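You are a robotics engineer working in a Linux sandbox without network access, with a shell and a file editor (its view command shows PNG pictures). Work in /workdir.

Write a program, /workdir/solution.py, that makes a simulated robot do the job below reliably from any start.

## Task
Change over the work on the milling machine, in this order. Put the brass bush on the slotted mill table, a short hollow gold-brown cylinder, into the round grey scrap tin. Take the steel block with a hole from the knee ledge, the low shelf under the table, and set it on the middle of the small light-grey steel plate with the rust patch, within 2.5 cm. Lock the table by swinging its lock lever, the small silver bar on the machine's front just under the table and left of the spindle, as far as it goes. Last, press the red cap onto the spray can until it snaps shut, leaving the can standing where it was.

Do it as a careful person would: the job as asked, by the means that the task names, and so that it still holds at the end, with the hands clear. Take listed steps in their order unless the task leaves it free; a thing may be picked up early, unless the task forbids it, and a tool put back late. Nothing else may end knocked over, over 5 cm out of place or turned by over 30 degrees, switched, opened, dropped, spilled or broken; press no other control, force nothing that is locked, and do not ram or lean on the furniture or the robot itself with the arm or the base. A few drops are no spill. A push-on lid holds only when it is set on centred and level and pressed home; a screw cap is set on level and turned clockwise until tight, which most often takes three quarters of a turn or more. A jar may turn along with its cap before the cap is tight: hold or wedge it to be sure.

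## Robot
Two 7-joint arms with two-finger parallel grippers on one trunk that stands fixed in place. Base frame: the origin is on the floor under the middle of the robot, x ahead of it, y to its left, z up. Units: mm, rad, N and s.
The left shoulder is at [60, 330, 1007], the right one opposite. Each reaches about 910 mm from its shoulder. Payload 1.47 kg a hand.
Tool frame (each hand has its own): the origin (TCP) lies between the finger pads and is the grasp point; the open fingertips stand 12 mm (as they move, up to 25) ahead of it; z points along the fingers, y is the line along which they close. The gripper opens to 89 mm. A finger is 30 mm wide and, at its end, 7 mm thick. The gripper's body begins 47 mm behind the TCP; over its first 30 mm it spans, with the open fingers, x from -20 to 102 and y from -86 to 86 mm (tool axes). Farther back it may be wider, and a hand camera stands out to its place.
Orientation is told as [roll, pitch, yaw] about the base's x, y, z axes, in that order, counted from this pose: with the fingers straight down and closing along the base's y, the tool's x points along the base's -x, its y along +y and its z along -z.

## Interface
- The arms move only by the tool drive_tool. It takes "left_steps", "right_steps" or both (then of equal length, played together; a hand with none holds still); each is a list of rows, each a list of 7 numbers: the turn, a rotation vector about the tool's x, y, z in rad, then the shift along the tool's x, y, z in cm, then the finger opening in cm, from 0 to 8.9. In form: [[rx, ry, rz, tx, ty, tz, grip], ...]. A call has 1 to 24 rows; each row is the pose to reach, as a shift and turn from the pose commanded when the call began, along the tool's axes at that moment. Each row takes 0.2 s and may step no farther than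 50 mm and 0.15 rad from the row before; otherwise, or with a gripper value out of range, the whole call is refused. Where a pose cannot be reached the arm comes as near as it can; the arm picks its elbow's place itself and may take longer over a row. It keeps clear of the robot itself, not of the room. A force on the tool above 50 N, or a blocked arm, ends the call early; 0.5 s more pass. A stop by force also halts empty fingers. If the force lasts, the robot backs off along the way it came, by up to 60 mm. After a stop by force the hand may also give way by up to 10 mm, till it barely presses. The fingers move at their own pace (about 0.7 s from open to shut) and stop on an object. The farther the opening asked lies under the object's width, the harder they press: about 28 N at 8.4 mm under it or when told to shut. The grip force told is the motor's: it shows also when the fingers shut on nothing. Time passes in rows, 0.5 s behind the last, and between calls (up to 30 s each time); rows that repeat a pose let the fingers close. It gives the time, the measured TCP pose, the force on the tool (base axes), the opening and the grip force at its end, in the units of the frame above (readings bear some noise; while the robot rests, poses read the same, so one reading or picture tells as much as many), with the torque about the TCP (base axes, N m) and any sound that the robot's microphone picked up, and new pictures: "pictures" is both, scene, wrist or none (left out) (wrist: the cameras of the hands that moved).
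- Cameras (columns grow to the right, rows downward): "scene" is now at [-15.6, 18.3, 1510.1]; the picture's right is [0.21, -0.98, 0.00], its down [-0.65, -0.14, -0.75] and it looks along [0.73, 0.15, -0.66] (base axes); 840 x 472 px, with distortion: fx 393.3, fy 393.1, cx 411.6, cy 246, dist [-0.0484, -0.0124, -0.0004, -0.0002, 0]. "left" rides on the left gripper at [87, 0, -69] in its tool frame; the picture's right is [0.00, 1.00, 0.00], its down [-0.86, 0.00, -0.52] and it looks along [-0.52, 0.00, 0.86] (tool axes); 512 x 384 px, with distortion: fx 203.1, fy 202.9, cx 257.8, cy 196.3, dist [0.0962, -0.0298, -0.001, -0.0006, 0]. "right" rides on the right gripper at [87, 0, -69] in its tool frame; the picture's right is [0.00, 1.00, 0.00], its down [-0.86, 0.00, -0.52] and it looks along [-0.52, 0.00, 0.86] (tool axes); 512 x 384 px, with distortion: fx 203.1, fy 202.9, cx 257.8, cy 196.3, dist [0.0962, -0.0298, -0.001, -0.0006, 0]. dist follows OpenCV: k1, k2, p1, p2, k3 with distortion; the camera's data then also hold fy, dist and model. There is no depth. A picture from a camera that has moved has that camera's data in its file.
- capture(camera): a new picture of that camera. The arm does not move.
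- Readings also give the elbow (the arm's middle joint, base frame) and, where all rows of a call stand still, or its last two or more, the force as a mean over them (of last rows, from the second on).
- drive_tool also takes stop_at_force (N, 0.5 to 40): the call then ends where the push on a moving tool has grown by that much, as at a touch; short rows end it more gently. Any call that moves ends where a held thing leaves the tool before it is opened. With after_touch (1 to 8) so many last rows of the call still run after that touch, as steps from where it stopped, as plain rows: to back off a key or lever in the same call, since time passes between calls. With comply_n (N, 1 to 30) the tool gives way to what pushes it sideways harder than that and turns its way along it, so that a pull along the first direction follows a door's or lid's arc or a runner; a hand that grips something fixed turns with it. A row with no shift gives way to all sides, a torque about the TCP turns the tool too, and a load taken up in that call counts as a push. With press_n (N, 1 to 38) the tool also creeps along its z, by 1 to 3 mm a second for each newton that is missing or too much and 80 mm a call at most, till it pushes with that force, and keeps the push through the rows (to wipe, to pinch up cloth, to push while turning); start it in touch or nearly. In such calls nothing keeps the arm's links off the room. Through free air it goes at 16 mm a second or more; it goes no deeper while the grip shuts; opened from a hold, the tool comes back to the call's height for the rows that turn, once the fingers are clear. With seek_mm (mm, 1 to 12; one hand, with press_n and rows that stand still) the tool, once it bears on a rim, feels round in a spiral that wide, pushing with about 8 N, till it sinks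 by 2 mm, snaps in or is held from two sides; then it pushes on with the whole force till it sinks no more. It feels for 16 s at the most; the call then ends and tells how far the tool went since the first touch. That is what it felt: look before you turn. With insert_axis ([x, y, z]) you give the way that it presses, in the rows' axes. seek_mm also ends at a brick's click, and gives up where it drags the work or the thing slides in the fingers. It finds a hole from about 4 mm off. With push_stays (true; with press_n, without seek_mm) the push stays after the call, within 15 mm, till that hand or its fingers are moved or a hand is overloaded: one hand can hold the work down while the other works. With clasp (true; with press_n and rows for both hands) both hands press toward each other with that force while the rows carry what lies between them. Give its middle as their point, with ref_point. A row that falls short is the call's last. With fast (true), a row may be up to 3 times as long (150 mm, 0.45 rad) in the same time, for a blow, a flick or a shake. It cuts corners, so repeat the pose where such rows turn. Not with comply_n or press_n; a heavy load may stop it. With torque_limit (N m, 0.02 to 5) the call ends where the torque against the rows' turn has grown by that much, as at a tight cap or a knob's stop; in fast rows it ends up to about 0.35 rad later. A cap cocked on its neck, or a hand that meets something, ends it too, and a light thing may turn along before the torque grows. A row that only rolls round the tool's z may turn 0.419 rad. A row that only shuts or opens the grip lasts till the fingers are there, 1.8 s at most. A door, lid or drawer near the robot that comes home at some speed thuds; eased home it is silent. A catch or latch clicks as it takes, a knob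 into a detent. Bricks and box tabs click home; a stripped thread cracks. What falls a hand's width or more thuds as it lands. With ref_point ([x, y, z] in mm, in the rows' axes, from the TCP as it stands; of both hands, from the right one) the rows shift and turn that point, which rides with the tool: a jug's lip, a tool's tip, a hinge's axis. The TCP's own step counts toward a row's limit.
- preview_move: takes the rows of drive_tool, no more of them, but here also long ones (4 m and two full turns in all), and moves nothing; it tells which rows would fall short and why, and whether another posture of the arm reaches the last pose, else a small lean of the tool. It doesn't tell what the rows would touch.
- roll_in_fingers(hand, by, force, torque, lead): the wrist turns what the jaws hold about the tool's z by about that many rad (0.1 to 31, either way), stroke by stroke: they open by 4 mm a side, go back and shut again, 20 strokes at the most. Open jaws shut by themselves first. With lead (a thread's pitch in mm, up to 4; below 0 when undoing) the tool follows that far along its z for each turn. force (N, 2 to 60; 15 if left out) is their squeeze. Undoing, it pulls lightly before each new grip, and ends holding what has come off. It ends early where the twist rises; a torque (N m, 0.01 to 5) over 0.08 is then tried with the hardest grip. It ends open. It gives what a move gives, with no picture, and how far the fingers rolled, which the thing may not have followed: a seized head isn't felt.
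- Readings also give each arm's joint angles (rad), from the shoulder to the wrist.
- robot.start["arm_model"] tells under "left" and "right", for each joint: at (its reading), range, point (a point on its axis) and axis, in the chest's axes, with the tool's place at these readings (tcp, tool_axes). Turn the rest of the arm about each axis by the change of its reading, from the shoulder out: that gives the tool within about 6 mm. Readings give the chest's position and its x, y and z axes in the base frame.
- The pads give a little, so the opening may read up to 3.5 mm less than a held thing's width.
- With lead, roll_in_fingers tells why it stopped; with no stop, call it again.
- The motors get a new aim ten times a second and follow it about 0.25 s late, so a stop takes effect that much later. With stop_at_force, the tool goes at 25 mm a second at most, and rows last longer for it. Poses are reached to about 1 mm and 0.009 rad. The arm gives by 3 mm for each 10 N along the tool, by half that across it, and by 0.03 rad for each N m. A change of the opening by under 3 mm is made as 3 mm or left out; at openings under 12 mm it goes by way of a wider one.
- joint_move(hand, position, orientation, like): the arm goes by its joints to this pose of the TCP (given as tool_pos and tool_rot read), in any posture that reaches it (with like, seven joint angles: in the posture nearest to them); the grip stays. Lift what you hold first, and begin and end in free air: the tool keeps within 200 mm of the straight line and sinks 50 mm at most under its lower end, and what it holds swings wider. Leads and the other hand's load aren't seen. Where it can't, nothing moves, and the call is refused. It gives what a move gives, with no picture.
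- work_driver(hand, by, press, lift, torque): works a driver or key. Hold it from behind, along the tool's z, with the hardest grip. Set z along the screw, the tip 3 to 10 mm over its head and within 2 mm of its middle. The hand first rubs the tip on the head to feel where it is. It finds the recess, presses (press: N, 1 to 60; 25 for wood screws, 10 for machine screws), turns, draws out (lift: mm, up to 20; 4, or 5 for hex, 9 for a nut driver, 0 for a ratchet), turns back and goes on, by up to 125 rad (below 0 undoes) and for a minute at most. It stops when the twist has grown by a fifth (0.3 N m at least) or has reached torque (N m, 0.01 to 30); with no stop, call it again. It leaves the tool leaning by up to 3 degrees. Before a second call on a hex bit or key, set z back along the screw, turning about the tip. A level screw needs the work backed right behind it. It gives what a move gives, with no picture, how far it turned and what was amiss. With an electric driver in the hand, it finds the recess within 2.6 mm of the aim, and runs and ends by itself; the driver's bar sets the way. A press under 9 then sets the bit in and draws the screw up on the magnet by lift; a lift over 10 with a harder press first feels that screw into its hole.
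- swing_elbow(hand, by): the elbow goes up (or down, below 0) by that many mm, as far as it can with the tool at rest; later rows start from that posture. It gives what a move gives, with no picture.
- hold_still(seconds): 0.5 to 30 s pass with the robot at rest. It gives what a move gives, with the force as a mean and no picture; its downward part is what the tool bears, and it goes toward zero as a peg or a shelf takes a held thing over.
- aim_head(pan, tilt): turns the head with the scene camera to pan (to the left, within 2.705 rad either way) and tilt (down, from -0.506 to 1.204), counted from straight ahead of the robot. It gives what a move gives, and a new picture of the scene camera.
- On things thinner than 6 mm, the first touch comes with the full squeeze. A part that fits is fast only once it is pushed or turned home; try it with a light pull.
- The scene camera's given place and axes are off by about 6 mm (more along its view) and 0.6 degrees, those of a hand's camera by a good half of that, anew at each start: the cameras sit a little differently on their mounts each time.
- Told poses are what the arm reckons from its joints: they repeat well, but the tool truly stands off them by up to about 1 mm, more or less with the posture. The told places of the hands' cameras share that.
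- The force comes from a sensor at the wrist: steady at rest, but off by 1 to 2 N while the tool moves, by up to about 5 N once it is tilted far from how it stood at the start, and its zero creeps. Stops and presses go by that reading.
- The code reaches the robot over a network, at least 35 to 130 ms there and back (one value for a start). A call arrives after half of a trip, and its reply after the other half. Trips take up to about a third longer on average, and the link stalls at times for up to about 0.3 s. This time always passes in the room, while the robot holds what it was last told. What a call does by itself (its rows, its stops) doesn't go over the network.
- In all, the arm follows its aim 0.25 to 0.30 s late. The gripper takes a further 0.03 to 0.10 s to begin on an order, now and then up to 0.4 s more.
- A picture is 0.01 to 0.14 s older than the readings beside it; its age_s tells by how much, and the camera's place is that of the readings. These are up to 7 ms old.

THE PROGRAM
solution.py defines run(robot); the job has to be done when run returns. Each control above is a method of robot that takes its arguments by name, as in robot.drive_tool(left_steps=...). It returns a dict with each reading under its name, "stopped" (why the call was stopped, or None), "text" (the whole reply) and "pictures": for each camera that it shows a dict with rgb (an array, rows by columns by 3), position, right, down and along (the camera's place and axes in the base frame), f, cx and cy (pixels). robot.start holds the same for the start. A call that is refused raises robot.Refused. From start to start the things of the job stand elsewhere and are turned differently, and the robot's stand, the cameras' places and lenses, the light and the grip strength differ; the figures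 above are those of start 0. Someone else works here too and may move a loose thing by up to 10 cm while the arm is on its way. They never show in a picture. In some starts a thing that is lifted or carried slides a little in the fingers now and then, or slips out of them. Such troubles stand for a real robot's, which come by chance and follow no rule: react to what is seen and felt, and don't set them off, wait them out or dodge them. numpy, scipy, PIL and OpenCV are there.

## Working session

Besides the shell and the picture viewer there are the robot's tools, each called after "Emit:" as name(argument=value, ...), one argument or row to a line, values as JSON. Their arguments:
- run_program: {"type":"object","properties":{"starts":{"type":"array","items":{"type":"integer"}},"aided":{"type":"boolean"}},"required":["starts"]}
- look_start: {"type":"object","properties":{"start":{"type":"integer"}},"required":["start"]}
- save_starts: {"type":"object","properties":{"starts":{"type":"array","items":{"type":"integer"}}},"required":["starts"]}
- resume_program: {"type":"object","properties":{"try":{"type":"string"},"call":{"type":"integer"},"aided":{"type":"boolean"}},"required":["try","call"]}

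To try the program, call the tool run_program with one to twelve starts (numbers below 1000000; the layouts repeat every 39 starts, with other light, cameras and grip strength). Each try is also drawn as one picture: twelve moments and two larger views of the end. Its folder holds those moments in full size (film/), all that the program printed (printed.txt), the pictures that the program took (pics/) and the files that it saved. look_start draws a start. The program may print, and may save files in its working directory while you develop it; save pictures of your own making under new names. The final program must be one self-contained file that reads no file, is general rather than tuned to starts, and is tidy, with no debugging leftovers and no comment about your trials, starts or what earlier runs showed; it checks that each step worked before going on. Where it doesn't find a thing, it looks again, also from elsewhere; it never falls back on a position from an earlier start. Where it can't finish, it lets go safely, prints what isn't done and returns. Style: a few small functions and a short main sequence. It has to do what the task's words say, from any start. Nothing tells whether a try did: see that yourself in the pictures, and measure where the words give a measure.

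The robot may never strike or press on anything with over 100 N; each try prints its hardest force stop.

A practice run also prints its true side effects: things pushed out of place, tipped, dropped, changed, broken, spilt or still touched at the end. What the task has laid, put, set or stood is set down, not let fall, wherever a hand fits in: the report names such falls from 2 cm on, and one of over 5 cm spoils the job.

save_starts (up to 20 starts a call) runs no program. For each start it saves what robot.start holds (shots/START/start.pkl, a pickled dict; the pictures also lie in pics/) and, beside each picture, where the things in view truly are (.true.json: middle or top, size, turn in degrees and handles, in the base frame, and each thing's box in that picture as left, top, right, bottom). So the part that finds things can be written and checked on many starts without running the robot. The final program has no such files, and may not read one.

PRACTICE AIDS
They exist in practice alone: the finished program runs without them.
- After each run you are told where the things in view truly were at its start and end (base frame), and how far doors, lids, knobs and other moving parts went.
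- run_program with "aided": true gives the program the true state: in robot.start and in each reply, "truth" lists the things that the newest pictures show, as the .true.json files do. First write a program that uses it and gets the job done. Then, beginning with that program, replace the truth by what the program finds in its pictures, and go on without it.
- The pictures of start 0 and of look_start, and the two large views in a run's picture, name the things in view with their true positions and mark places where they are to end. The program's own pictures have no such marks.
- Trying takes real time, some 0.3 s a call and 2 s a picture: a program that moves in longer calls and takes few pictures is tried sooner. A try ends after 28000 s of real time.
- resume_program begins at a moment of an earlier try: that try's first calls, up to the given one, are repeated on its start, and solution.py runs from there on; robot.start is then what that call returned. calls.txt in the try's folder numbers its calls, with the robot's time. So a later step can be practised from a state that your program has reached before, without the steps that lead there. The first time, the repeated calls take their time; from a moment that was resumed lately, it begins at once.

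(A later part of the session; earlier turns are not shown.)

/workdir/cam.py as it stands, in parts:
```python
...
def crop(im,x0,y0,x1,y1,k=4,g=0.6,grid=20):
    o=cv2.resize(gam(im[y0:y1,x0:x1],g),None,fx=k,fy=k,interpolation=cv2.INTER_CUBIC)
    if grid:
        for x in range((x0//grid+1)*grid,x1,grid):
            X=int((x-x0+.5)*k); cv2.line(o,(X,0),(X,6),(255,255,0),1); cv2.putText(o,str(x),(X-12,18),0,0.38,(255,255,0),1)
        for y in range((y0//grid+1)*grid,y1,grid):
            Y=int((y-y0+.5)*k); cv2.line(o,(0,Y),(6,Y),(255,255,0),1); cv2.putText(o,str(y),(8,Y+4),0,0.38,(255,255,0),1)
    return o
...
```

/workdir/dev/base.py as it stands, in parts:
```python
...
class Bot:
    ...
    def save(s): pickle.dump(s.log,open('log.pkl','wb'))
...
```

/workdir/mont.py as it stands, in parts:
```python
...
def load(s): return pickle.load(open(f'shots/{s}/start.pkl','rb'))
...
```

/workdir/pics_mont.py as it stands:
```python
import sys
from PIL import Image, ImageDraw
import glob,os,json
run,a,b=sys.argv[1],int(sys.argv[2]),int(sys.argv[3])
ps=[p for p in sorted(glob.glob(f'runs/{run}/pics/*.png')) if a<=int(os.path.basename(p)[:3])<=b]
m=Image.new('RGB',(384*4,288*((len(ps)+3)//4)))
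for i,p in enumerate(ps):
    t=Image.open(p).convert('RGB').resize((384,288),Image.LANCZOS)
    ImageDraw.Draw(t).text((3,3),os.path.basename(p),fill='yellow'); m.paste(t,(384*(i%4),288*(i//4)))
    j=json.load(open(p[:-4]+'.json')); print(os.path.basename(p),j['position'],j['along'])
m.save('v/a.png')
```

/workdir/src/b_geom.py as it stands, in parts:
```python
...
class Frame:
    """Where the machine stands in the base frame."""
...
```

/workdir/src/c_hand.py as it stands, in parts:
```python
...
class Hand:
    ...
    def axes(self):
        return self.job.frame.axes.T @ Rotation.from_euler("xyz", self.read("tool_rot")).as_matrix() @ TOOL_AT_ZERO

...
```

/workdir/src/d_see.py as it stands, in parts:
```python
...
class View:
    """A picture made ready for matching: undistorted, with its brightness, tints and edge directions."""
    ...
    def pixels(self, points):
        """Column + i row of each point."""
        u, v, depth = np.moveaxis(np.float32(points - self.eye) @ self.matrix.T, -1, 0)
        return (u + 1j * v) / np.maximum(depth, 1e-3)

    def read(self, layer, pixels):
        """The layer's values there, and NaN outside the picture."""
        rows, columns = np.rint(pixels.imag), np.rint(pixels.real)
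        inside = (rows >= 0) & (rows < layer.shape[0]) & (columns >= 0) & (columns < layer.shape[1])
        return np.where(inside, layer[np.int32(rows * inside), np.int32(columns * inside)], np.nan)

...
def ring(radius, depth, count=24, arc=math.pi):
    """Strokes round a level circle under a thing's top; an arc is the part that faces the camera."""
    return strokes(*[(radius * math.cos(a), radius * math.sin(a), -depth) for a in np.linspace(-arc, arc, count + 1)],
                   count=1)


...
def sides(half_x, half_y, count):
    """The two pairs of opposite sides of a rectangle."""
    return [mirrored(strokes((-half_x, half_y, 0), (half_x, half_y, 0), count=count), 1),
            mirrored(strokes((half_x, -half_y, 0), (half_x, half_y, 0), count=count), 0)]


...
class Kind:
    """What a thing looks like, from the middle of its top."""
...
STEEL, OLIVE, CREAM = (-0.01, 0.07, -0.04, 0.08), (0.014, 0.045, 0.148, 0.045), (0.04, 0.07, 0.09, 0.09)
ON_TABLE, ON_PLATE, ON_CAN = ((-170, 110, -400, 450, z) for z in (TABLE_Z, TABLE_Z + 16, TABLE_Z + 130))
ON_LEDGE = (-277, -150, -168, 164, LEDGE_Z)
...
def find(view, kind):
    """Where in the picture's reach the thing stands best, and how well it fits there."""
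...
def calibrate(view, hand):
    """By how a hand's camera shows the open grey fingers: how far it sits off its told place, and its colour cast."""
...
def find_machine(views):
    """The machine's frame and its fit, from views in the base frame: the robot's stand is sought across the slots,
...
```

Emit:
run_program(
  starts=[421,422,423,424,425,426,427,428,429],
)

```text
start 421: the program ran to its end; ended at 247 s after 146 calls; force stops 0; side effects: none; picture: runs/040_start421/film.png
truly, at the start (base frame, mm): blind bush middle [715.0, 225.0, 978.0], turned -90.0 degrees; scrap tin middle [636.0, 436.0, 970.0], turned -8.0 degrees; half-chamfered steel block middle [542.0, 215.0, 746.0], turned -76.0 degrees; steel plate middle [715.0, 225.0, 948.0], turned -90.0 degrees; table lock lever middle [620.0, 215.0, 815.0], turned to 0.0 degrees (shut 0.0, open 70.0); penetrating oil can middle [796.0, -159.0, 1021.0], turned 160.0 degrees; mains switch middle [608.0, 25.0, 1422.0], turned to 90.0 degrees (shut 0.0, open 90.0); quill lock lever middle [743.0, -48.0, 1332.0], turned to 0.0 degrees (shut 0.0, open 80.0)
truly, at the end (base frame, mm): blind bush middle [635.0, 436.0, 974.0], turned -69.0 degrees; scrap tin middle [633.0, 436.0, 970.0], turned -8.0 degrees; half-chamfered steel block middle [715.0, 225.0, 974.0], turned -99.0 degrees; steel plate middle [715.0, 225.0, 948.0], turned -90.0 degrees; table lock lever middle [620.0, 222.0, 806.0], turned to 70.0 degrees (shut 0.0, open 70.0); penetrating oil can middle [794.0, -159.0, 1021.0], turned 160.0 degrees; raw steel block middle [335.0, -790.0, 922.0], turned -98.0 degrees; green tray middle [100.0, -870.0, 914.0], turned -89.0 degrees; raw steel block middle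 [423.0, -790.0, 922.0], turned -89.0 degrees; plug gauge middle [-76.0, -799.0, 908.0], turned -75.0 degrees; red tray middle [380.0, -870.0, 914.0], turned -91.0 degrees; raw steel block middle [423.0, -870.0, 922.0], turned -86.0 degrees; raw steel block middle [335.0, -950.0, 922.0], turned -92.0 degrees; raw steel block middle [423.0, -950.0, 922.0], turned -83.0 degrees
truly, parts that move: table lock lever turns from 0 (shut) to 70 (open) degrees: 0 at the start, 0 to 70 on the way, 70 at the end; mains switch turns from 0 (shut) to 90 (open) degrees: 90 at the start, 90 to 90 on the way, 90 at the end; quill lock lever turns from 0 (shut) to 80 (open) degrees: 0 at the start, 0 to 0 on the way, 0 at the end; quill slides from 0 (shut) to 60 (open) mm: -0 at the start, -0 to -0 on the way, -0 at the end; spindle turns from 0 (shut) to 360 (open) degrees: 0 at the start, 0 to 0 on the way, 0 at the end; saddle lock lever turns from 0 (shut) to 70 (open) degrees: 0 at the start, 0 to 0 on the way, 0 at the end; mill table slides from -60 (shut) to 60 (open) mm: 0 at the start, 0 to 0 on the way, 0 at the end; right table handwheel turns from 0 (shut) to 360 (open) degrees: 0 at the start, 0 to 0 on the way, 0 at the end
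All done.

start 422: the program ran to its end; ended at 271 s after 153 calls; force stops 0; side effects: none; picture: runs/040_start422/film.png
truly, at the start (base frame, mm): blind bush middle [615.0, 246.0, 978.0], turned -90.0 degrees; scrap tin middle [593.0, 364.0, 970.0], turned 15.0 degrees; half-chamfered steel block middle [487.0, 169.0, 747.0], turned 95.0 degrees; steel plate middle [615.0, 246.0, 948.0], turned -90.0 degrees; table lock lever middle [520.0, 165.0, 815.0], turned to 0.0 degrees (shut 0.0, open 70.0); penetrating oil can middle [693.0, -218.0, 1021.0], turned 54.0 degrees; mains switch middle [508.0, -25.0, 1422.0], turned to 90.0 degrees (shut 0.0, open 90.0); quill lock lever middle [643.0, -98.0, 1332.0], turned to 0.0 degrees (shut 0.0, open 80.0); lid middle [555.0, -130.0, 963.0], turned -90.0 degrees; spindle middle [675.0, 30.0, 1168.0], turned to 0.0 degrees (shut 0.0, open 360.0); quill middle [675.0, 30.0, 1292.0], slid to -0.0 (shut 0.0, open 60.0); mill table middle [649.0, 54.0, 911.0], slid to 0.0 (shut -60.0, open 60.0); saddle lock lever middle [513.0, -172.0, 805.0], turned to 0.0 degrees (shut 0.0, open 70.0); flat file middle [681.0, -376.0, 947.0], turned -94.0 degrees
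truly, at the end (base frame, mm): blind bush middle [590.0, 360.0, 974.0], turned -76.0 degrees; scrap tin middle [591.0, 361.0, 970.0], turned 15.0 degrees; half-chamfered steel block middle [615.0, 245.0, 974.0], turned 107.0 degrees; steel plate middle [615.0, 246.0, 948.0], turned -90.0 degrees; table lock lever middle [520.0, 172.0, 806.0], turned to 70.0 degrees (shut 0.0, open 70.0); penetrating oil can middle [694.0, -218.0, 1021.0], turned 54.0 degrees; red tray middle [280.0, -920.0, 914.0], turned -91.0 degrees; green tray middle [0.0, -920.0, 914.0], turned -89.0 degrees
truly, parts that move: table lock lever turns from 0 (shut) to 70 (open) degrees: 0 at the start, 0 to 70 on the way, 70 at the end; mains switch turns from 0 (shut) to 90 (open) degrees: 90 at the start, 90 to 90 on the way, 90 at the end; quill lock lever turns from 0 (shut) to 80 (open) degrees: 0 at the start, 0 to 0 on the way, 0 at the end; spindle turns from 0 (shut) to 360 (open) degrees: 0 at the start, 0 to 0 on the way, 0 at the end; quill slides from 0 (shut) to 60 (open) mm: -0 at the start, -0 to -0 on the way, -0 at the end; mill table slides from -60 (shut) to 60 (open) mm: 0 at the start, 0 to 0 on the way, 0 at the end; saddle lock lever turns from 0 (shut) to 70 (open) degrees: 0 at the start, 0 to 0 on the way, 0 at the end; left table handwheel turns from 0 (shut) to 360 (open) degrees: 0 at the start, 0 to 0 on the way, 0 at the end
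All done.

start 423: the program ran to its end; ended at 263 s after 153 calls; force stops 0; side effects: none; picture: runs/040_start423/film.png
truly, at the start (base frame, mm): blind bush middle [665.0, 185.0, 978.0], turned -90.0 degrees; scrap tin middle [647.0, 348.0, 970.0], turned -98.0 degrees; half-chamfered steel block middle [535.0, 168.0, 747.0], turned -81.0 degrees; steel plate middle [665.0, 185.0, 948.0], turned -90.0 degrees; table lock lever middle [570.0, 165.0, 815.0], turned to 0.0 degrees (shut 0.0, open 70.0); penetrating oil can middle [756.0, -235.0, 1021.0], turned -154.0 degrees; mains switch middle [558.0, -25.0, 1422.0], turned to 90.0 degrees (shut 0.0, open 90.0); speed dial middle [558.0, -25.0, 1475.0], turned to 0.0 degrees (shut -50.0, open 50.0); quill lock lever middle [693.0, -98.0, 1332.0], turned to 0.0 degrees (shut 0.0, open 80.0); lid middle [605.0, -130.0, 963.0], turned -90.0 degrees; quill middle [725.0, 30.0, 1292.0], slid to -0.0 (shut 0.0, open 60.0); spindle middle [725.0, 30.0, 1168.0], turned to 0.0 degrees (shut 0.0, open 360.0)
truly, at the end (base frame, mm): blind bush middle [642.0, 344.0, 974.0], turned -74.0 degrees; scrap tin middle [644.0, 345.0, 970.0], turned -97.0 degrees; half-chamfered steel block middle [663.0, 184.0, 974.0], turned -79.0 degrees; steel plate middle [665.0, 185.0, 948.0], turned -90.0 degrees; table lock lever middle [570.0, 172.0, 806.0], turned to 70.0 degrees (shut 0.0, open 70.0); penetrating oil can middle [755.0, -235.0, 1021.0], turned -154.0 degrees; green tray middle [50.0, -920.0, 914.0], turned -89.0 degrees
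truly, parts that move: table lock lever turns from 0 (shut) to 70 (open) degrees: 0 at the start, 0 to 70 on the way, 70 at the end; mains switch turns from 0 (shut) to 90 (open) degrees: 90 at the start, 90 to 90 on the way, 90 at the end; speed dial turns from -50 (shut) to 50 (open) degrees: 0 at the start, 0 to 0 on the way, 0 at the end; quill lock lever turns from 0 (shut) to 80 (open) degrees: 0 at the start, 0 to 0 on the way, 0 at the end; quill slides from 0 (shut) to 60 (open) mm: -0 at the start, -0 to -0 on the way, -0 at the end; spindle turns from 0 (shut) to 360 (open) degrees: 0 at the start, 0 to 0 on the way, 0 at the end; saddle lock lever turns from 0 (shut) to 70 (open) degrees: 0 at the start, 0 to 0 on the way, 0 at the end; mill table slides from -60 (shut) to 60 (open) mm: 0 at the start, 0 to 0 on the way, 0 at the end
All done.

start 424: the program ran to its end; ended at 250 s after 143 calls; force stops 0; side effects: none; picture: runs/040_start424/film.png
truly, at the start (base frame, mm): blind bush middle [715.0, 172.0, 978.0], turned -90.0 degrees; scrap tin middle [798.0, 388.0, 970.0], turned -128.0 degrees; half-chamfered steel block middle [542.0, 165.0, 746.0], turned -76.0 degrees; steel plate middle [715.0, 172.0, 948.0], turned -90.0 degrees; table lock lever middle [620.0, 165.0, 815.0], turned to 0.0 degrees (shut 0.0, open 70.0); penetrating oil can middle [669.0, -277.0, 1021.0], turned -75.0 degrees; mains switch middle [608.0, -25.0, 1422.0], turned to 90.0 degrees (shut 0.0, open 90.0); speed dial middle [608.0, -25.0, 1475.0], turned to 0.0 degrees (shut -50.0, open 50.0); quill lock lever middle [743.0, -98.0, 1332.0], turned to 0.0 degrees (shut 0.0, open 80.0); lid middle [655.0, -130.0, 963.0], turned -90.0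 degrees; quill middle [775.0, 30.0, 1292.0], slid to -0.0 (shut 0.0, open 60.0); spindle middle [775.0, 30.0, 1168.0], turned to 0.0 degrees (shut 0.0, open 360.0)
truly, at the end (base frame, mm): blind bush middle [795.0, 388.0, 974.0], turned -73.0 degrees; scrap tin middle [795.0, 388.0, 970.0], turned -129.0 degrees; half-chamfered steel block middle [715.0, 173.0, 974.0], turned -104.0 degrees; steel plate middle [715.0, 172.0, 948.0], turned -90.0 degrees; table lock lever middle [620.0, 172.0, 806.0], turned to 70.0 degrees (shut 0.0, open 70.0); penetrating oil can middle [669.0, -278.0, 1021.0], turned -75.0 degrees; raw steel block middle [335.0, -840.0, 922.0], turned -98.0 degrees; green tray middle [100.0, -920.0, 914.0], turned -89.0 degrees; raw steel block middle [423.0, -840.0, 922.0], turned -89.0 degrees; plug gauge middle [-76.0, -849.0, 908.0], turned -75.0 degrees; red tray middle [380.0, -920.0, 914.0], turned -91.0 degrees; raw steel block middle [423.0, -920.0, 922.0], turned -86.0 degrees
truly, parts that move: table lock lever turns from 0 (shut) to 70 (open) degrees: 0 at the start, 0 to 70 on the way, 70 at the end; mains switch turns from 0 (shut) to 90 (open) degrees: 90 at the start, 90 to 90 on the way, 90 at the end; speed dial turns from -50 (shut) to 50 (open) degrees: 0 at the start, 0 to 0 on the way, 0 at the end; quill lock lever turns from 0 (shut) to 80 (open) degrees: 0 at the start, 0 to 0 on the way, 0 at the end; quill slides from 0 (shut) to 60 (open) mm: -0 at the start, -0 to -0 on the way, -0 at the end; spindle turns from 0 (shut) to 360 (open) degrees: 0 at the start, 0 to 0 on the way, 0 at the end; saddle lock lever turns from 0 (shut) to 70 (open) degrees: 0 at the start, 0 to 0 on the way, 0 at the end; feed lever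 turns from 0 (shut) to 66 (open) degrees: -0 at the start, -0 to -0 on the way, -0 at the end
All done.

start 425: the program ran to its end; ended at 251 s after 143 calls; force stops 0; side effects: none; picture: runs/040_start425/film.png
truly, at the start (base frame, mm): blind bush middle [715.0, 252.0, 978.0], turned -90.0 degrees; scrap tin middle [761.0, 399.0, 970.0], turned 97.0 degrees; half-chamfered steel block middle [582.0, 168.0, 747.0], turned -96.0 degrees; steel plate middle [715.0, 252.0, 948.0], turned -90.0 degrees; table lock lever middle [620.0, 165.0, 815.0], turned to 0.0 degrees (shut 0.0, open 70.0); penetrating oil can middle [811.0, -266.0, 1021.0], turned -53.0 degrees; mains switch middle [608.0, -25.0, 1422.0], turned to 90.0 degrees (shut 0.0, open 90.0); quill lock lever middle [743.0, -98.0, 1332.0], turned to 0.0 degrees (shut 0.0, open 80.0); lid middle [655.0, -130.0, 963.0], turned -90.0 degrees
truly, at the end (base frame, mm): blind bush middle [757.0, 402.0, 974.0], turned -80.0 degrees; scrap tin middle [758.0, 401.0, 970.0], turned 96.0 degrees; half-chamfered steel block middle [714.0, 253.0, 974.0], turned -97.0 degrees; steel plate middle [715.0, 252.0, 948.0], turned -90.0 degrees; table lock lever middle [620.0, 172.0, 806.0], turned to 70.0 degrees (shut 0.0, open 70.0); penetrating oil can middle [811.0, -266.0, 1021.0], turned -53.0 degrees; green tray middle [100.0, -920.0, 914.0], turned -89.0 degrees; raw steel block middle [335.0, -920.0, 922.0], turned -95.0 degrees; raw steel block middle [423.0, -840.0, 922.0], turned -89.0 degrees; plug gauge middle [-76.0, -849.0, 908.0], turned -75.0 degrees; red tray middle [380.0, -920.0, 914.0], turned -91.0 degrees; raw steel block middle [423.0, -920.0, 922.0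], turned -86.0 degrees; raw steel block middle [335.0, -1000.0, 922.0], turned -92.0 degrees
truly, parts that move: table lock lever turns from 0 (shut) to 70 (open) degrees: 0 at the start, 0 to 70 on the way, 70 at the end; mains switch turns from 0 (shut) to 90 (open) degrees: 90 at the start, 90 to 90 on the way, 90 at the end; quill lock lever turns from 0 (shut) to 80 (open) degrees: 0 at the start, 0 to 0 on the way, 0 at the end; spindle turns from 0 (shut) to 360 (open) degrees: 0 at the start, 0 to 0 on the way, 0 at the end; quill slides from 0 (shut) to 60 (open) mm: -0 at the start, -0 to -0 on the way, -0 at the end; saddle lock lever turns from 0 (shut) to 70 (open) degrees: 0 at the start, 0 to 0 on the way, 0 at the end; mill table slides from -60 (shut) to 60 (open) mm: 0 at the start, 0 to 0 on the way, 0 at the end; right table handwheel turns from 0 (shut) to 360 (open) degrees: 0 at the start, 0 to 0 on the way, 0 at the end
All done.

start 426: the program ran to its end; ended at 263 s after 151 calls; force stops 0; side effects: none; picture: runs/040_start426/film.png
truly, at the start (base frame, mm): blind bush middle [665.0, 246.0, 978.0], turned -90.0 degrees; scrap tin middle [706.0, 389.0, 970.0], turned 40.0 degrees; half-chamfered steel block middle [468.0, 171.0, 746.0], turned 2.0 degrees; steel plate middle [665.0, 246.0, 948.0], turned -90.0 degrees; table lock lever middle [570.0, 165.0, 815.0], turned to 0.0 degrees (shut 0.0, open 70.0); penetrating oil can middle [757.0, -243.0, 1021.0], turned 172.0 degrees; mains switch middle [558.0, -25.0, 1422.0], turned to 90.0 degrees (shut 0.0, open 90.0); lid middle [605.0, -130.0, 963.0], turned -90.0 degrees; quill lock lever middle [693.0, -98.0, 1332.0], turned to 0.0 degrees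 (shut 0.0, open 80.0); spindle middle [725.0, 30.0, 1168.0], turned to 0.0 degrees (shut 0.0, open 360.0); quill middle [725.0, 30.0, 1292.0], slid to -0.0 (shut 0.0, open 60.0)
truly, at the end (base frame, mm): blind bush middle [703.0, 385.0, 974.0], turned -75.0 degrees; scrap tin middle [704.0, 386.0, 970.0], turned 41.0 degrees; half-chamfered steel block middle [665.0, 244.0, 974.0], turned 42.0 degrees; steel plate middle [665.0, 246.0, 948.0], turned -90.0 degrees; table lock lever middle [570.0, 172.0, 806.0], turned to 70.0 degrees (shut 0.0, open 70.0); penetrating oil can middle [757.0, -243.0, 1021.0], turned 172.0 degrees; green tray middle [50.0, -920.0, 914.0], turned -89.0 degrees
truly, parts that move: table lock lever turns from 0 (shut) to 70 (open) degrees: 0 at the start, 0 to 70 on the way, 70 at the end; mains switch turns from 0 (shut) to 90 (open) degrees: 90 at the start, 90 to 90 on the way, 90 at the end; quill lock lever turns from 0 (shut) to 80 (open) degrees: 0 at the start, 0 to 0 on the way, 0 at the end; spindle turns from 0 (shut) to 360 (open) degrees: 0 at the start, 0 to 0 on the way, 0 at the end; quill slides from 0 (shut) to 60 (open) mm: -0 at the start, -0 to -0 on the way, -0 at the end; saddle lock lever turns from 0 (shut) to 70 (open) degrees: 0 at the start, 0 to 0 on the way, 0 at the end; mill table slides from -60 (shut) to 60 (open) mm: 0 at the start, 0 to 0 on the way, 0 at the end; right table handwheel turns from 0 (shut) to 360 (open) degrees: 0 at the start, 0 to 0 on the way, 0 at the end
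All done.

start 427: the program ran to its end; ended at 237 s after 142 calls; force stops 0; side effects: none; picture: runs/040_start427/film.png
truly, at the start (base frame, mm): blind bush middle [615.0, 238.0, 978.0], turned -90.0 degrees; scrap tin middle [692.0, 376.0, 970.0], turned -82.0 degrees; half-chamfered steel block middle [442.0, 165.0, 746.0], turned -76.0 degrees; steel plate middle [615.0, 238.0, 948.0], turned -90.0 degrees; table lock lever middle [520.0, 165.0, 815.0], turned to 0.0 degrees (shut 0.0, open 70.0); penetrating oil can middle [698.0, -287.0, 1021.0], turned -97.0 degrees; mains switch middle [508.0, -25.0, 1422.0], turned to 90.0 degrees (shut 0.0, open 90.0); quill lock lever middle [643.0, -98.0, 1332.0], turned to 0.0 degrees (shut 0.0, open 80.0); lid middle [555.0, -130.0, 963.0], turned -90.0 degrees; quill middle [675.0, 30.0, 1292.0], slid to -0.0 (shut 0.0, open 60.0); spindle middle [675.0, 30.0, 1168.0], turned to 0.0 degrees (shut 0.0, open 360.0)
truly, at the end (base frame, mm): blind bush middle [692.0, 380.0, 974.0], turned -74.0 degrees; scrap tin middle [691.0, 378.0, 970.0], turned -83.0 degrees; half-chamfered steel block middle [614.0, 238.0, 974.0], turned -99.0 degrees; steel plate middle [615.0, 238.0, 948.0], turned -90.0 degrees; table lock lever middle [520.0, 172.0, 806.0], turned to 70.0 degrees (shut 0.0, open 70.0); penetrating oil can middle [698.0, -289.0, 1021.0], turned -97.0 degrees; red tray middle [280.0, -920.0, 914.0], turned -91.0 degrees; raw steel block middle [323.0, -920.0, 922.0], turned -86.0 degrees; green tray middle [0.0, -920.0, 914.0], turned -89.0 degrees; raw steel block middle [323.0, -1000.0, 922.0], turned -83.0 degrees
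truly, parts that move: table lock lever turns from 0 (shut) to 70 (open) degrees: 0 at the start, 0 to 70 on the way, 70 at the end; mains switch turns from 0 (shut) to 90 (open) degrees: 90 at the start, 90 to 90 on the way, 90 at the end; quill lock lever turns from 0 (shut) to 80 (open) degrees: 0 at the start, 0 to 0 on the way, 0 at the end; quill slides from 0 (shut) to 60 (open) mm: -0 at the start, -0 to -0 on the way, -0 at the end; spindle turns from 0 (shut) to 360 (open) degrees: 0 at the start, 0 to 0 on the way, 0 at the end; saddle lock lever turns from 0 (shut) to 70 (open) degrees: 0 at the start, 0 to 0 on the way, 0 at the end; mill table slides from -60 (shut) to 60 (open) mm: 0 at the start, 0 to 0 on the way, 0 at the end; right table handwheel turns from 0 (shut) to 360 (open) degrees: 0 at the start, 0 to 0 on the way, 0 at the end
All done.

start 428: the program ran to its end; ended at 253 s after 144 calls; force stops 0; side effects: none; picture: runs/040_start428/film.png
truly, at the start (base frame, mm): blind bush middle [615.0, 251.0, 978.0], turned -90.0 degrees; scrap tin middle [663.0, 373.0, 970.0], turned -15.0 degrees; half-chamfered steel block middle [442.0, 165.0, 746.0], turned -76.0 degrees; steel plate middle [615.0, 251.0, 948.0], turned -90.0 degrees; table lock lever middle [520.0, 165.0, 815.0], turned to 0.0 degrees (shut 0.0, open 70.0); penetrating oil can middle [664.0, -153.0, 1021.0], turned -154.0 degrees; quill lock lever middle [643.0, -98.0, 1332.0], turned to 0.0 degrees (shut 0.0, open 80.0); lid middle [555.0, -130.0, 963.0], turned -90.0 degrees; quill middle [675.0, 30.0, 1292.0], slid to -0.0 (shut 0.0, open 60.0); spindle middle [675.0, 30.0, 1168.0], turned to 0.0 degrees (shut 0.0, open 360.0)
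truly, at the end (base frame, mm): blind bush middle [663.0, 376.0, 974.0], turned -76.0 degrees; scrap tin middle [661.0, 374.0, 970.0], turned -15.0 degrees; half-chamfered steel block middle [616.0, 252.0, 974.0], turned -97.0 degrees; steel plate middle [615.0, 251.0, 948.0], turned -90.0 degrees; table lock lever middle [520.0, 172.0, 806.0], turned to 70.0 degrees (shut 0.0, open 70.0); penetrating oil can middle [665.0, -152.0, 1021.0], turned -154.0 degrees; red tray middle [280.0, -920.0, 914.0], turned -91.0 degrees; green tray middle [0.0, -920.0, 914.0], turned -89.0 degrees
truly, parts that move: table lock lever turns from 0 (shut) to 70 (open) degrees: 0 at the start, 0 to 70 on the way, 70 at the end; quill lock lever turns from 0 (shut) to 80 (open) degrees: 0 at the start, 0 to 0 on the way, 0 at the end; quill slides from 0 (shut) to 60 (open) mm: -0 at the start, -0 to -0 on the way, -0 at the end; spindle turns from 0 (shut) to 360 (open) degrees: 0 at the start, 0 to 0 on the way, 0 at the end; left table handwheel turns from 0 (shut) to 360 (open) degrees: 0 at the start, 0 to 0 on the way, 0 at the end; saddle lock lever turns from 0 (shut) to 70 (open) degrees: 0 at the start, 0 to 0 on the way, 0 at the end; mill table slides from -60 (shut) to 60 (open) mm: 0 at the start, 0 to 0 on the way, 0 at the end; right table handwheel turns from 0 (shut) to 360 (open) degrees: 0 at the start, 0 to 0 on the way, 0 at the end
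All done.

start 429: the program ran to its end; ended at 245 s after 139 calls; force stops 0; side effects: none; picture: runs/040_start429/film.png
truly, at the start (base frame, mm): blind bush middle [665.0, 235.0, 978.0], turned -90.0 degrees; scrap tin middle [684.0, 383.0, 970.0], turned -37.0 degrees; half-chamfered steel block middle [509.0, 170.0, 746.0], turned -115.0 degrees; steel plate middle [665.0, 235.0, 948.0], turned -90.0 degrees; table lock lever middle [570.0, 165.0, 815.0], turned to 0.0 degrees (shut 0.0, open 70.0); penetrating oil can middle [745.0, -270.0, 1021.0], turned -165.0 degrees; mains switch middle [558.0, -25.0, 1422.0], turned to 90.0 degrees (shut 0.0, open 90.0); quill lock lever middle [693.0, -98.0, 1332.0], turned to 0.0 degrees (shut 0.0, open 80.0)
truly, at the end (base frame, mm): blind bush middle [682.0, 385.0, 974.0], turned -75.0 degrees; scrap tin middle [683.0, 384.0, 970.0], turned -37.0 degrees; half-chamfered steel block middle [665.0, 235.0, 974.0], turned -98.0 degrees; steel plate middle [665.0, 235.0, 948.0], turned -90.0 degrees; table lock lever middle [570.0, 172.0, 806.0], turned to 70.0 degrees (shut 0.0, open 70.0); penetrating oil can middle [746.0, -269.0, 1021.0], turned -165.0 degrees; green tray middle [50.0, -920.0, 914.0], turned -89.0 degrees
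truly, parts that move: table lock lever turns from 0 (shut) to 70 (open) degrees: 0 at the start, 0 to 70 on the way, 70 at the end; mains switch turns from 0 (shut) to 90 (open) degrees: 90 at the start, 90 to 90 on the way, 90 at the end; quill lock lever turns from 0 (shut) to 80 (open) degrees: 0 at the start, 0 to 0 on the way, 0 at the end; quill slides from 0 (shut) to 60 (open) mm: -0 at the start, -0 to -0 on the way, -0 at the end; spindle turns from 0 (shut) to 360 (open) degrees: 0 at the start, 0 to 0 on the way, 0 at the end; saddle lock lever turns from 0 (shut) to 70 (open) degrees: 0 at the start, 0 to 0 on the way, 0 at the end; mill table slides from -60 (shut) to 60 (open) mm: 0 at the start, 0 to 0 on the way, 0 at the end; right table handwheel turns from 0 (shut) to 360 (open) degrees: 0 at the start, 0 to 0 on the way, 0 at the end
All done.
```

```bash
cd /workdir && export OMP_NUM_THREADS=1 && ls runs/039_start419/pics | grep png | tr '\n' ' '; python pics_mont.py 039_start419 60 112; sed -n 50,80p runs/039_start419/calls.txt | tr '\n' ';'; grep -l "left the tool" runs/*/printed.txt | while read f; do echo $f; grep "left the tool" $f | cut -c1-90; tail -1 $f; done
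```

```text
000_left.png 000_right.png 000_scene.png 001_left.png 002_right.png 011_right.png 019_left.png 026_left.png 028_left.png 036_left.png 039_left.png 040_left.png 050_left.png 054_left.png 058_left.png 065_left.png 078_left.png 082_left.png 085_left.png 090_left.png 095_left.png 098_left.png 102_left.png 105_left.png 110_left.png 115_left.png 118_left.png 122_left.png 125_left.png 130_left.png 134_left.png 138_left.png 141_left.png 145_left.png 149_left.png 154_left.png 065_left.png [470.5, 158.0, 931.5] [0.2332, 0.0624, -0.9704]
078_left.png [479.1, 290.0, 1260.9] [0.4063, -0.0004, -0.9138]
082_left.png [509.0, 153.5, 1069.6] [0.1538, 0.0034, -0.9881]
085_left.png [479.0, 59.4, 1009.4] [0.1563, 0.0002, -0.9877]
090_left.png [479.4, 409.0, 1231.4] [0.4052, 0.0031, -0.9143]
095_left.png [480.4, 59.7, 1261.3] [0.4054, -0.0017, -0.9141]
098_left.png [479.9, 290.0, 1261.3] [0.4036, -0.0021, -0.915]
102_left.png [509.1, 153.9, 1069.4] [0.1551, -0.003, -0.9879]
105_left.png [479.5, 59.0, 1009.6] [0.1554, 0.0046, -0.9879]
110_left.png [479.8, 410.0, 1231.7] [0.4041, -0.0026, -0.9147]
50 99.8 s drive_tool;51 99.9 s capture;52 101.7 s drive_tool;53 104.9 s drive_tool;54 106.7 s drive_tool;55 107.7 s drive_tool;56 108.5 s drive_tool;57 110.9 s drive_tool;58 112.7 s drive_tool;59 115.0 s joint_move;60 117.0 s drive_tool;61 117.1 s capture;62 123.4 s joint_move;63 124.8 s drive_tool;64 124.9 s capture;65 127.5 s joint_move;66 128.9 s drive_tool;67 129.0 s capture;68 131.8 s joint_move;69 133.9 s joint_move;70 135.3 s drive_tool;71 135.4 s capture;72 138.4 s joint_move;73 140.1 s joint_move;74 141.5 s drive_tool;75 141.8 s capture;76 145.5 s joint_move;77 146.9 s drive_tool;78 147.1 s capture;79 153.4 s joint_move;80 154.8 s drive_tool;runs/016_start10/printed.txt
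set_block: the left hand did not get through (stopped in row 6 (left hand): the held thing
set_block: the right hand did not get through (stopped in row 6 (right hand): the held thi
All done.
runs/016_start5/printed.txt
set_block: the left hand did not get through (stopped in row 7 (left hand): the held thing
Not done: block onto the plate; lock the table; cap onto the can
runs/017_start10/printed.txt
set_block: the right hand did not get through (stopped in row 5 (right hand): the held thi
All done.
runs/017_start13/printed.txt
set_block: the right hand did not get through (stopped in row 7 (right hand): the held thi
All done.
runs/017_start5/printed.txt
scrap_bush: the left hand did not get through (stopped in row 5 (left hand): the held thin
All done.
runs/022_start10/printed.txt
scrap_bush: the left hand did not get through (stopped in row 3 (left hand): the held thin
All done.
runs/023_start105/printed.txt
scrap_bush: the left hand did not get through (stopped in row 2 (left hand): the held thin
All done.
runs/023_start108/printed.txt
scrap_bush: the left hand did not get through (stopped in row 3 (left hand): the held thin
Not done: bush into the tin; block onto the plate; lock the table; cap onto the can
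runs/025_start4/printed.txt
set_block: the left hand did not get through (stopped in row 8 (left hand): the held thing
False [ 37.  86. 982.   1.] block1
runs/026_start200/printed.txt
scrap_bush: the left hand did not get through (stopped in row 3 (left hand): the held thin
All done.
runs/026_start207/printed.txt
scrap_bush: the left hand did not get through (stopped in row 3 (left hand): the held thin
Not done: bush into the tin; block onto the plate; lock the table; cap onto the can
runs/026_start209/printed.txt
scrap_bush: the left hand did not get through (stopped in row 3 (left hand): the held thin
All done.
runs/028_start213/printed.txt
scrap_bush: the left hand did not get through (stopped in row 3 (left hand): the held thin
All done.
runs/029_start232/printed.txt
scrap_bush: the left hand did not get through (stopped in row 3 (left hand): the held thin
All done.
runs/032_start334/printed.txt
scrap_bush: the left hand did not get through (stopped in row 3 (left hand): the held thin
set_block: the left hand did not get through (stopped in row 5 (left hand): the held thing
All done.
runs/036_start292/printed.txt
set_block: the right hand did not get through (stopped in row 6 (right hand): the held thi
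All done.
runs/037_start241/printed.txt
scrap_bush: the right hand did not get through (stopped in row 3 (right hand): the held th
set_block: the left hand did not get through (stopped in row 5 (left hand): the held thing
set_block: the right hand did not get through (stopped in row 9 (right hand): the held thi
Not done: block onto the plate; lock the table; cap onto the can
runs/038_start400/printed.txt
scrap_bush: the left hand did not get through (stopped in row 3 (left hand): the held thin
All done.
runs/039_start419/printed.txt
set_block: the left hand did not get through (stopped in row 10 (left hand): the held thin
Not done: block onto the plate; lock the table; cap onto the can
```

View /workdir/v/a.png

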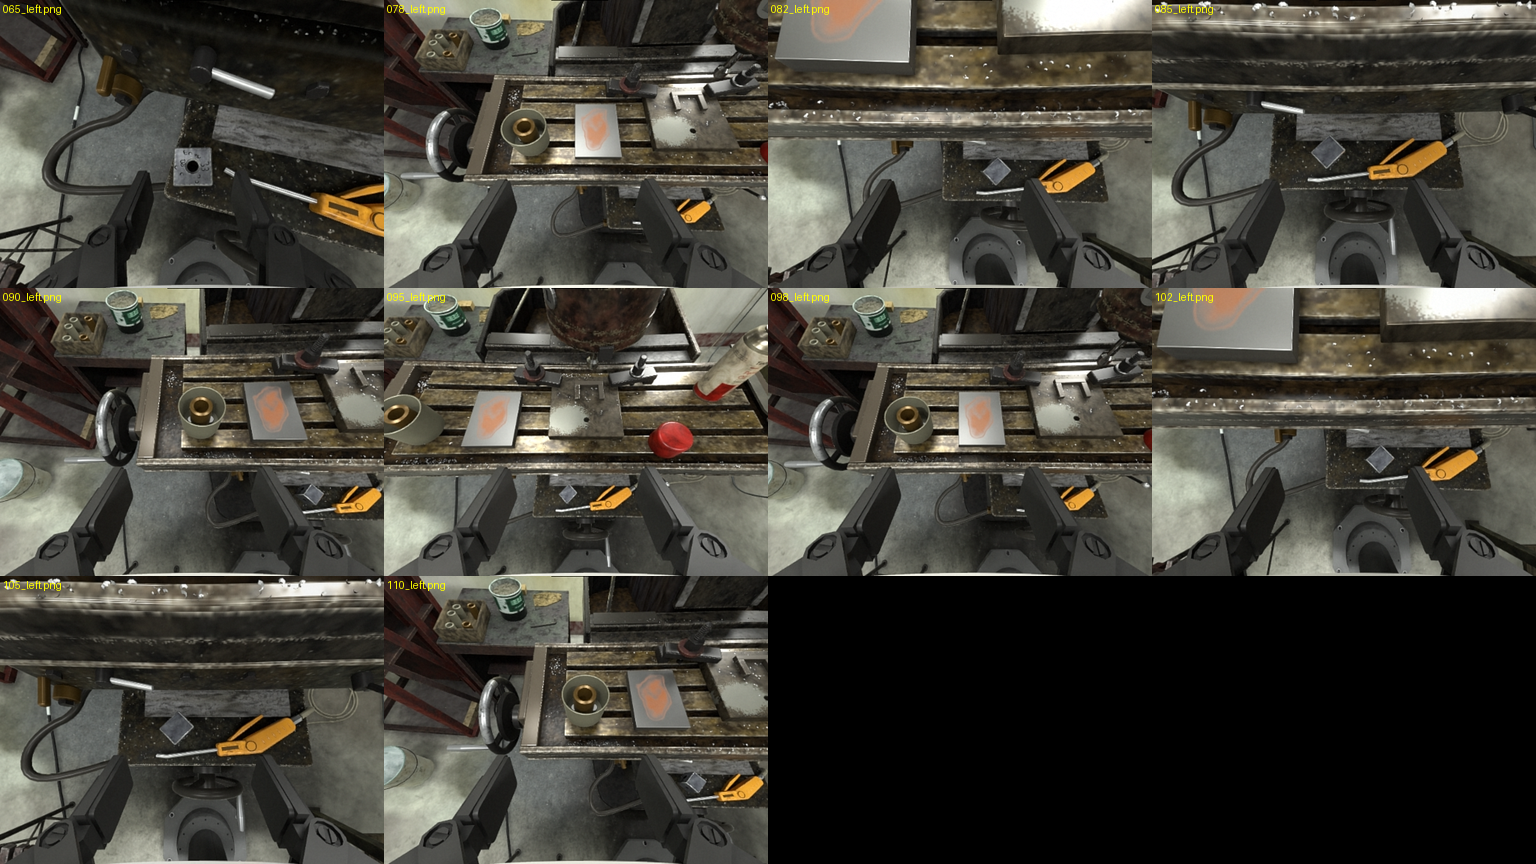

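```bash
cd /workdir && cat fp.py; echo ------; cat fake.py; echo ------; cat mont.py; echo -----; cat capm.py; cat runs/039_start419/pics/082_left.json; ls runs/039_start419; nproc
```

```text
import sys,time,multiprocessing as mp,pickle
exec(open('src/a_head.py').read()+open('src/b_geom.py').read()+open('src/d_see.py').read())
cv2.setNumThreads(1)
from cases import calibrated
pat=sys.argv[1]; names=sys.argv[2].split(',')
_fit=Kind.fit; AV=[]
def fit(self,view,poses):
    f=_fit(self,view,poses)
    return f*(np.linalg.norm(poses[:,:2]-AV[0][:2],axis=1)>55)
Kind.fit=fit
def one(c):
    v=View(c['raw'],Frame(*c['fr']),c['err'],c['cast']); out=[]
    for m in names:
        n=m[:-1]
        if n not in c['all']: continue
        AV[:]=[c['all'][n]]; t=time.time(); p,f=find(v,TUMBLED[n][int(m[-1])-1]); out.append((m,round(float(f),2),c['id'].replace('start',''),None if p is None else p[:3].round().tolist(),time.time()-t))
    return out
if __name__=='__main__':
    C=[{k:c[k] for k in('id','tag','raw','fr','now','all','err','cast')} for c in calibrated(pat,globals()) if c['tag']=='scan']
    with mp.Pool(2) as P: R=sum(P.map(one,C,4),[])
    for m in names:
        r=sorted([x[1:] for x in R if x[0]==m],key=lambda x:-x[0]); print(m,len(r),'t',np.mean([x[3] for x in r]).round(1),'pct',np.percentile([x[0] for x in r],[50,90]),[x[:3] for x in r[:6]])
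------
"kinematic stand-in for the robot (no contacts)"
import pickle,numpy as np,kin
from scipy.spatial.transform import Rotation as Rot
from tab import truth
def full_truth(s):
    t=truth(s)
    if 'lid' not in t:
        p=np.array(t['table lock lever']['pivot']); t['lid']=dict(name='lid',centre=list(p+[35,-305,148]),foot_top_z=[940,985],yaw=0)
    return t
class Fake:
    class Refused(Exception): pass
    def __init__(f,s):
        f.start=pickle.load(open(f'shots/{s}/start.pkl','rb')); f.t=full_truth(s); f.start['truth']=list(f.t.values())
        f.arm={h:kin.Arm(f.start,h) for h in('left','right')}; f.q={h:f.arm[h].at.copy() for h in f.arm}; f.w={h:89. for h in f.arm}
    def rep(f):
        r=dict(stopped=None,text='',truth=list(f.t.values()),clock=0,pictures={})
        for h in f.arm:
            p,R,_,_=f.arm[h].fk(f.q[h]); r[h+'_tool_pos']=p.tolist(); r[h+'_tool_rot']=Rot.from_matrix(R@kin.R0).as_euler('xyz').tolist()
            r[h+'_joint angles']=f.q[h].tolist(); r[h+'_ft_force']=[0,0,0]; r[h+'_moment']=[0,0,0]; r[h+'_gripper_width']=f.w[h]; r[h+'_finger_force']=0
        return r
    def drive_tool(f,left_steps=None,right_steps=None,**k):
        for h,rows in(('left',left_steps),('right',right_steps)):
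            if rows:
                p,R,_,_=f.arm[h].fk(f.q[h])
                for r in rows:
                    f.q[h],_=f.arm[h].ik(p+R@np.array(r[3:6])*10,R@Rot.from_rotvec(r[:3]).as_matrix(),f.q[h],it=10); f.w[h]=r[6]*10
        return f.rep()
    def joint_move(f,hand,position,orientation,like):
        f.q[hand],_=f.arm[hand].ik(np.array(position),kin.rmat(orientation),like); return f.rep()
    def capture(f,camera): return f.rep()
    def aim_head(f,pan,tilt): return f.rep()
------
import pickle,numpy as np
from PIL import Image
def load(s): return pickle.load(open(f'shots/{s}/start.pkl','rb'))
def montage(ims,cols=3,out='v/a.png',*a,**k):
    ims=[i if isinstance(i,Image.Image) else Image.fromarray(np.uint8(i)) for i in ims]
    w,h=max(i.width for i in ims),max(i.height for i in ims)
    m=Image.new('RGB',(w*cols,h*-(-len(ims)//cols)))
    for n,i in enumerate(ims): m.paste(i,(w*(n%cols),h*(n//cols)))
    m.save(out); return m
-----
import sys,glob,re,json,numpy as np,cv2
from PIL import Image, ImageDraw
runs=sorted(glob.glob('runs/'+sys.argv[1]))
tiles=[]
for r in runs:
    p=sorted(glob.glob(r+'/pics/*.png'))[-1]
    im=np.array(Image.open(p).convert('RGB')).astype(float)
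    lg=np.log(cv2.GaussianBlur(im,(0,0),2)+8)
    red=((lg[...,0]-lg[...,1])>0.6)&((lg[...,0]-lg[...,2])>0.6)
    n,l,st,c=cv2.connectedComponentsWithStats(red.astype(np.uint8))
    k=1+st[1:,4].argmax() if n>1 else 0
    x,y=c[k]
    t=Image.open(p).convert('RGB').crop((int(x-50),int(y-45),int(x+50),int(y+85))).resize((250,325),Image.LANCZOS)
    ImageDraw.Draw(t).text((3,3),r.split('start')[1],fill='yellow')
    tiles.append(t)
W=6; H=(len(tiles)+W-1)//W
m=Image.new('RGB',(250*W,325*H))
for i,t in enumerate(tiles): m.paste(t,(250*(i%W),325*(i//W)))
m.save('v/a.png')
{"position": [509.0, 153.5, 1069.6], "right": [0.006, -1.0, -0.0025], "down": [-0.9881, -0.0055, -0.1538], "along": [0.1538, 0.0034, -0.9881], "f": 203.1, "cx": 257.8, "cy": 196.3, "fy": 202.9, "dist": [0.0962, -0.0298, -0.001, -0.0006, 0], "model": "radial", "age_s": 0.031}calls.txt
film
film.png
pics
printed.txt
solution.py
2
```

```bash
cd /workdir && python - <<'E'
from PIL import Image
ims=[]
for f,c in (('082',(300,228)),('085',(235,203)),('090',(418,275)),('095',(245,274))):
    im=Image.open(f'runs/039_start419/pics/{f}_left.png').convert('RGB')
    ims.append(im.crop((c[0]-40,c[1]-40,c[0]+40,c[1]+40)).resize((360,360),Image.LANCZOS))
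m=Image.new('RGB',(1440,360))
for i,t in enumerate(ims): m.paste(t,(360*i,0))
m.save('v/b.png')
E
```

```text
(no output)
```

View /workdir/v/b.png

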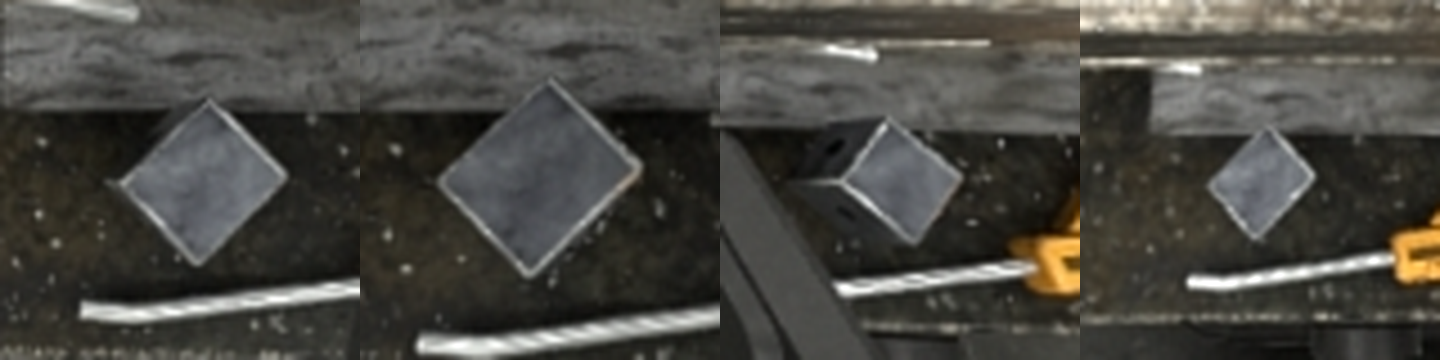

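```bash
cd /workdir && cat > sb.py <<'E'
"evaluate tumbled block model on saved run pictures"
import sys,glob,json,os,pickle,time,multiprocessing as mp,types
from PIL import Image
exec(open('src/a_head.py').read()+open('src/b_geom.py').read()+open('src/d_see.py').read())
cv2.setNumThreads(1)
CAM=np.array([[0,1,0],[-0.856,0,-0.517],[-0.517,0,0.856]])
def pic(p):
    j=json.load(open(p[:-4]+'.json')); j['rgb']=np.array(Image.open(p).convert('RGB')); return j
def axes_of(j): return np.array([j['right'],j['down'],j['along']]).T@CAM
def setup(r):
    f='cache_'+os.path.basename(r)+'.pkl'; f='v/'+f
    if os.path.exists(f): return pickle.load(open(f,'rb'))
    cal={}
    for h in('left','right'):
        j=pic(f'{r}/pics/000_{h}.png'); A=axes_of(j)
        cal[h]=calibrate(View(j,Frame()),types.SimpleNamespace(axes=A,place=np.array(j['position'])-A@[87,0,-69]))
    vs=[]
    for n,h in(('001','left'),('002','right')):
        j=pic(f'{r}/pics/{n}_{h}.png'); vs.append(View(j,Frame(),axes_of(j)@cal[h][0],cal[h][1]))
    fr,q=find_machine(vs); out=(cal,(fr.origin[0],fr.origin[1],fr.yaw)); pickle.dump(out,open(f,'wb')); return out
def view(r,p):
    cal,fr=setup(r); fr=Frame(*fr); h=p[:-4].split('_')[-1]; j=pic(p)
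    return View(j,fr,fr.axes.T@axes_of(j)@cal[h][0],cal[h][1])
SIDE=Kind(42,42,math.pi,0.4,[ON_LEDGE,ON_TABLE,ON_PLATE],sides(20,17,8),[(ring(13,0,12),STEEL)])
if __name__=='__main__':
    r='runs/039_start419'
    for n in('078','082','085','090','095','102','105'):
        v=view(r,f'{r}/pics/{n}_left.png')
        for g in (ON_LEDGE,ON_TABLE,ON_PLATE):
            t=time.time(); p,f=find(v,replace(SIDE,grounds=[g])); print(n,g[4],None if p is None else p.round(2),round(float(f),2),round(time.time()-t,1))
        print('   tint',v.read(v.tint,v.pixels(np.array([[-212,56,770.]]))))
E
export OMP_NUM_THREADS=1; python sb.py
```

```text
078 728.0 None 0.0 0.0
078 940.0 [-126.05  192.5   982.      1.57] 0.38 0.9
078 956.0 [-128.9  195.2  998.     0. ] 0.4 1.0
   tint [4.1423016e-05+0.02843511j]
082 728.0 [-177.55  -93.45  770.      1.58] 0.46 0.5
082 940.0 [-1.3370e+02  1.6985e+02  9.8200e+02  1.0000e-02] 0.4 0.2
082 956.0 [-148.85  167.    998.      1.58] 0.26 0.1
   tint [-0.03456241-0.09184587j]
085 728.0 [-1.7965e+02 -1.0320e+02  7.7000e+02 -4.0000e-02] 0.48 0.5
085 940.0 None 0.0 0.0
085 956.0 None 0.0 0.0
   tint [-0.03033906-0.08507812j]
090 728.0 None 0.0 0.0
090 940.0 [ 43.6  180.8  982.     1.56] 0.38 0.7
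090 956.0 [ 23.8  193.4  998.     1.64] 0.39 0.8
   tint [-0.03094655-0.10022247j]
095 728.0 None 0.0 0.0
095 940.0 [ 25.6   85.7  982.     1.34] 0.55 0.9
095 956.0 [  71.2  -206.95  998.      1.64] 0.45 1.0
   tint [-0.03403646-0.10003269j]
102 728.0 [-177.1   -93.45  770.      1.6 ] 0.46 0.5
102 940.0 [-133.4  169.7  982.     0. ] 0.41 0.1
102 956.0 [-148.7   167.    998.      1.58] 0.27 0.1
   tint [-0.03404457-0.08914888j]
105 728.0 [-216.25   57.    770.      2.34] 0.46 0.5
105 940.0 None 0.0 0.0
105 956.0 None 0.0 0.0
   tint [-0.03683073-0.08886087j]
```

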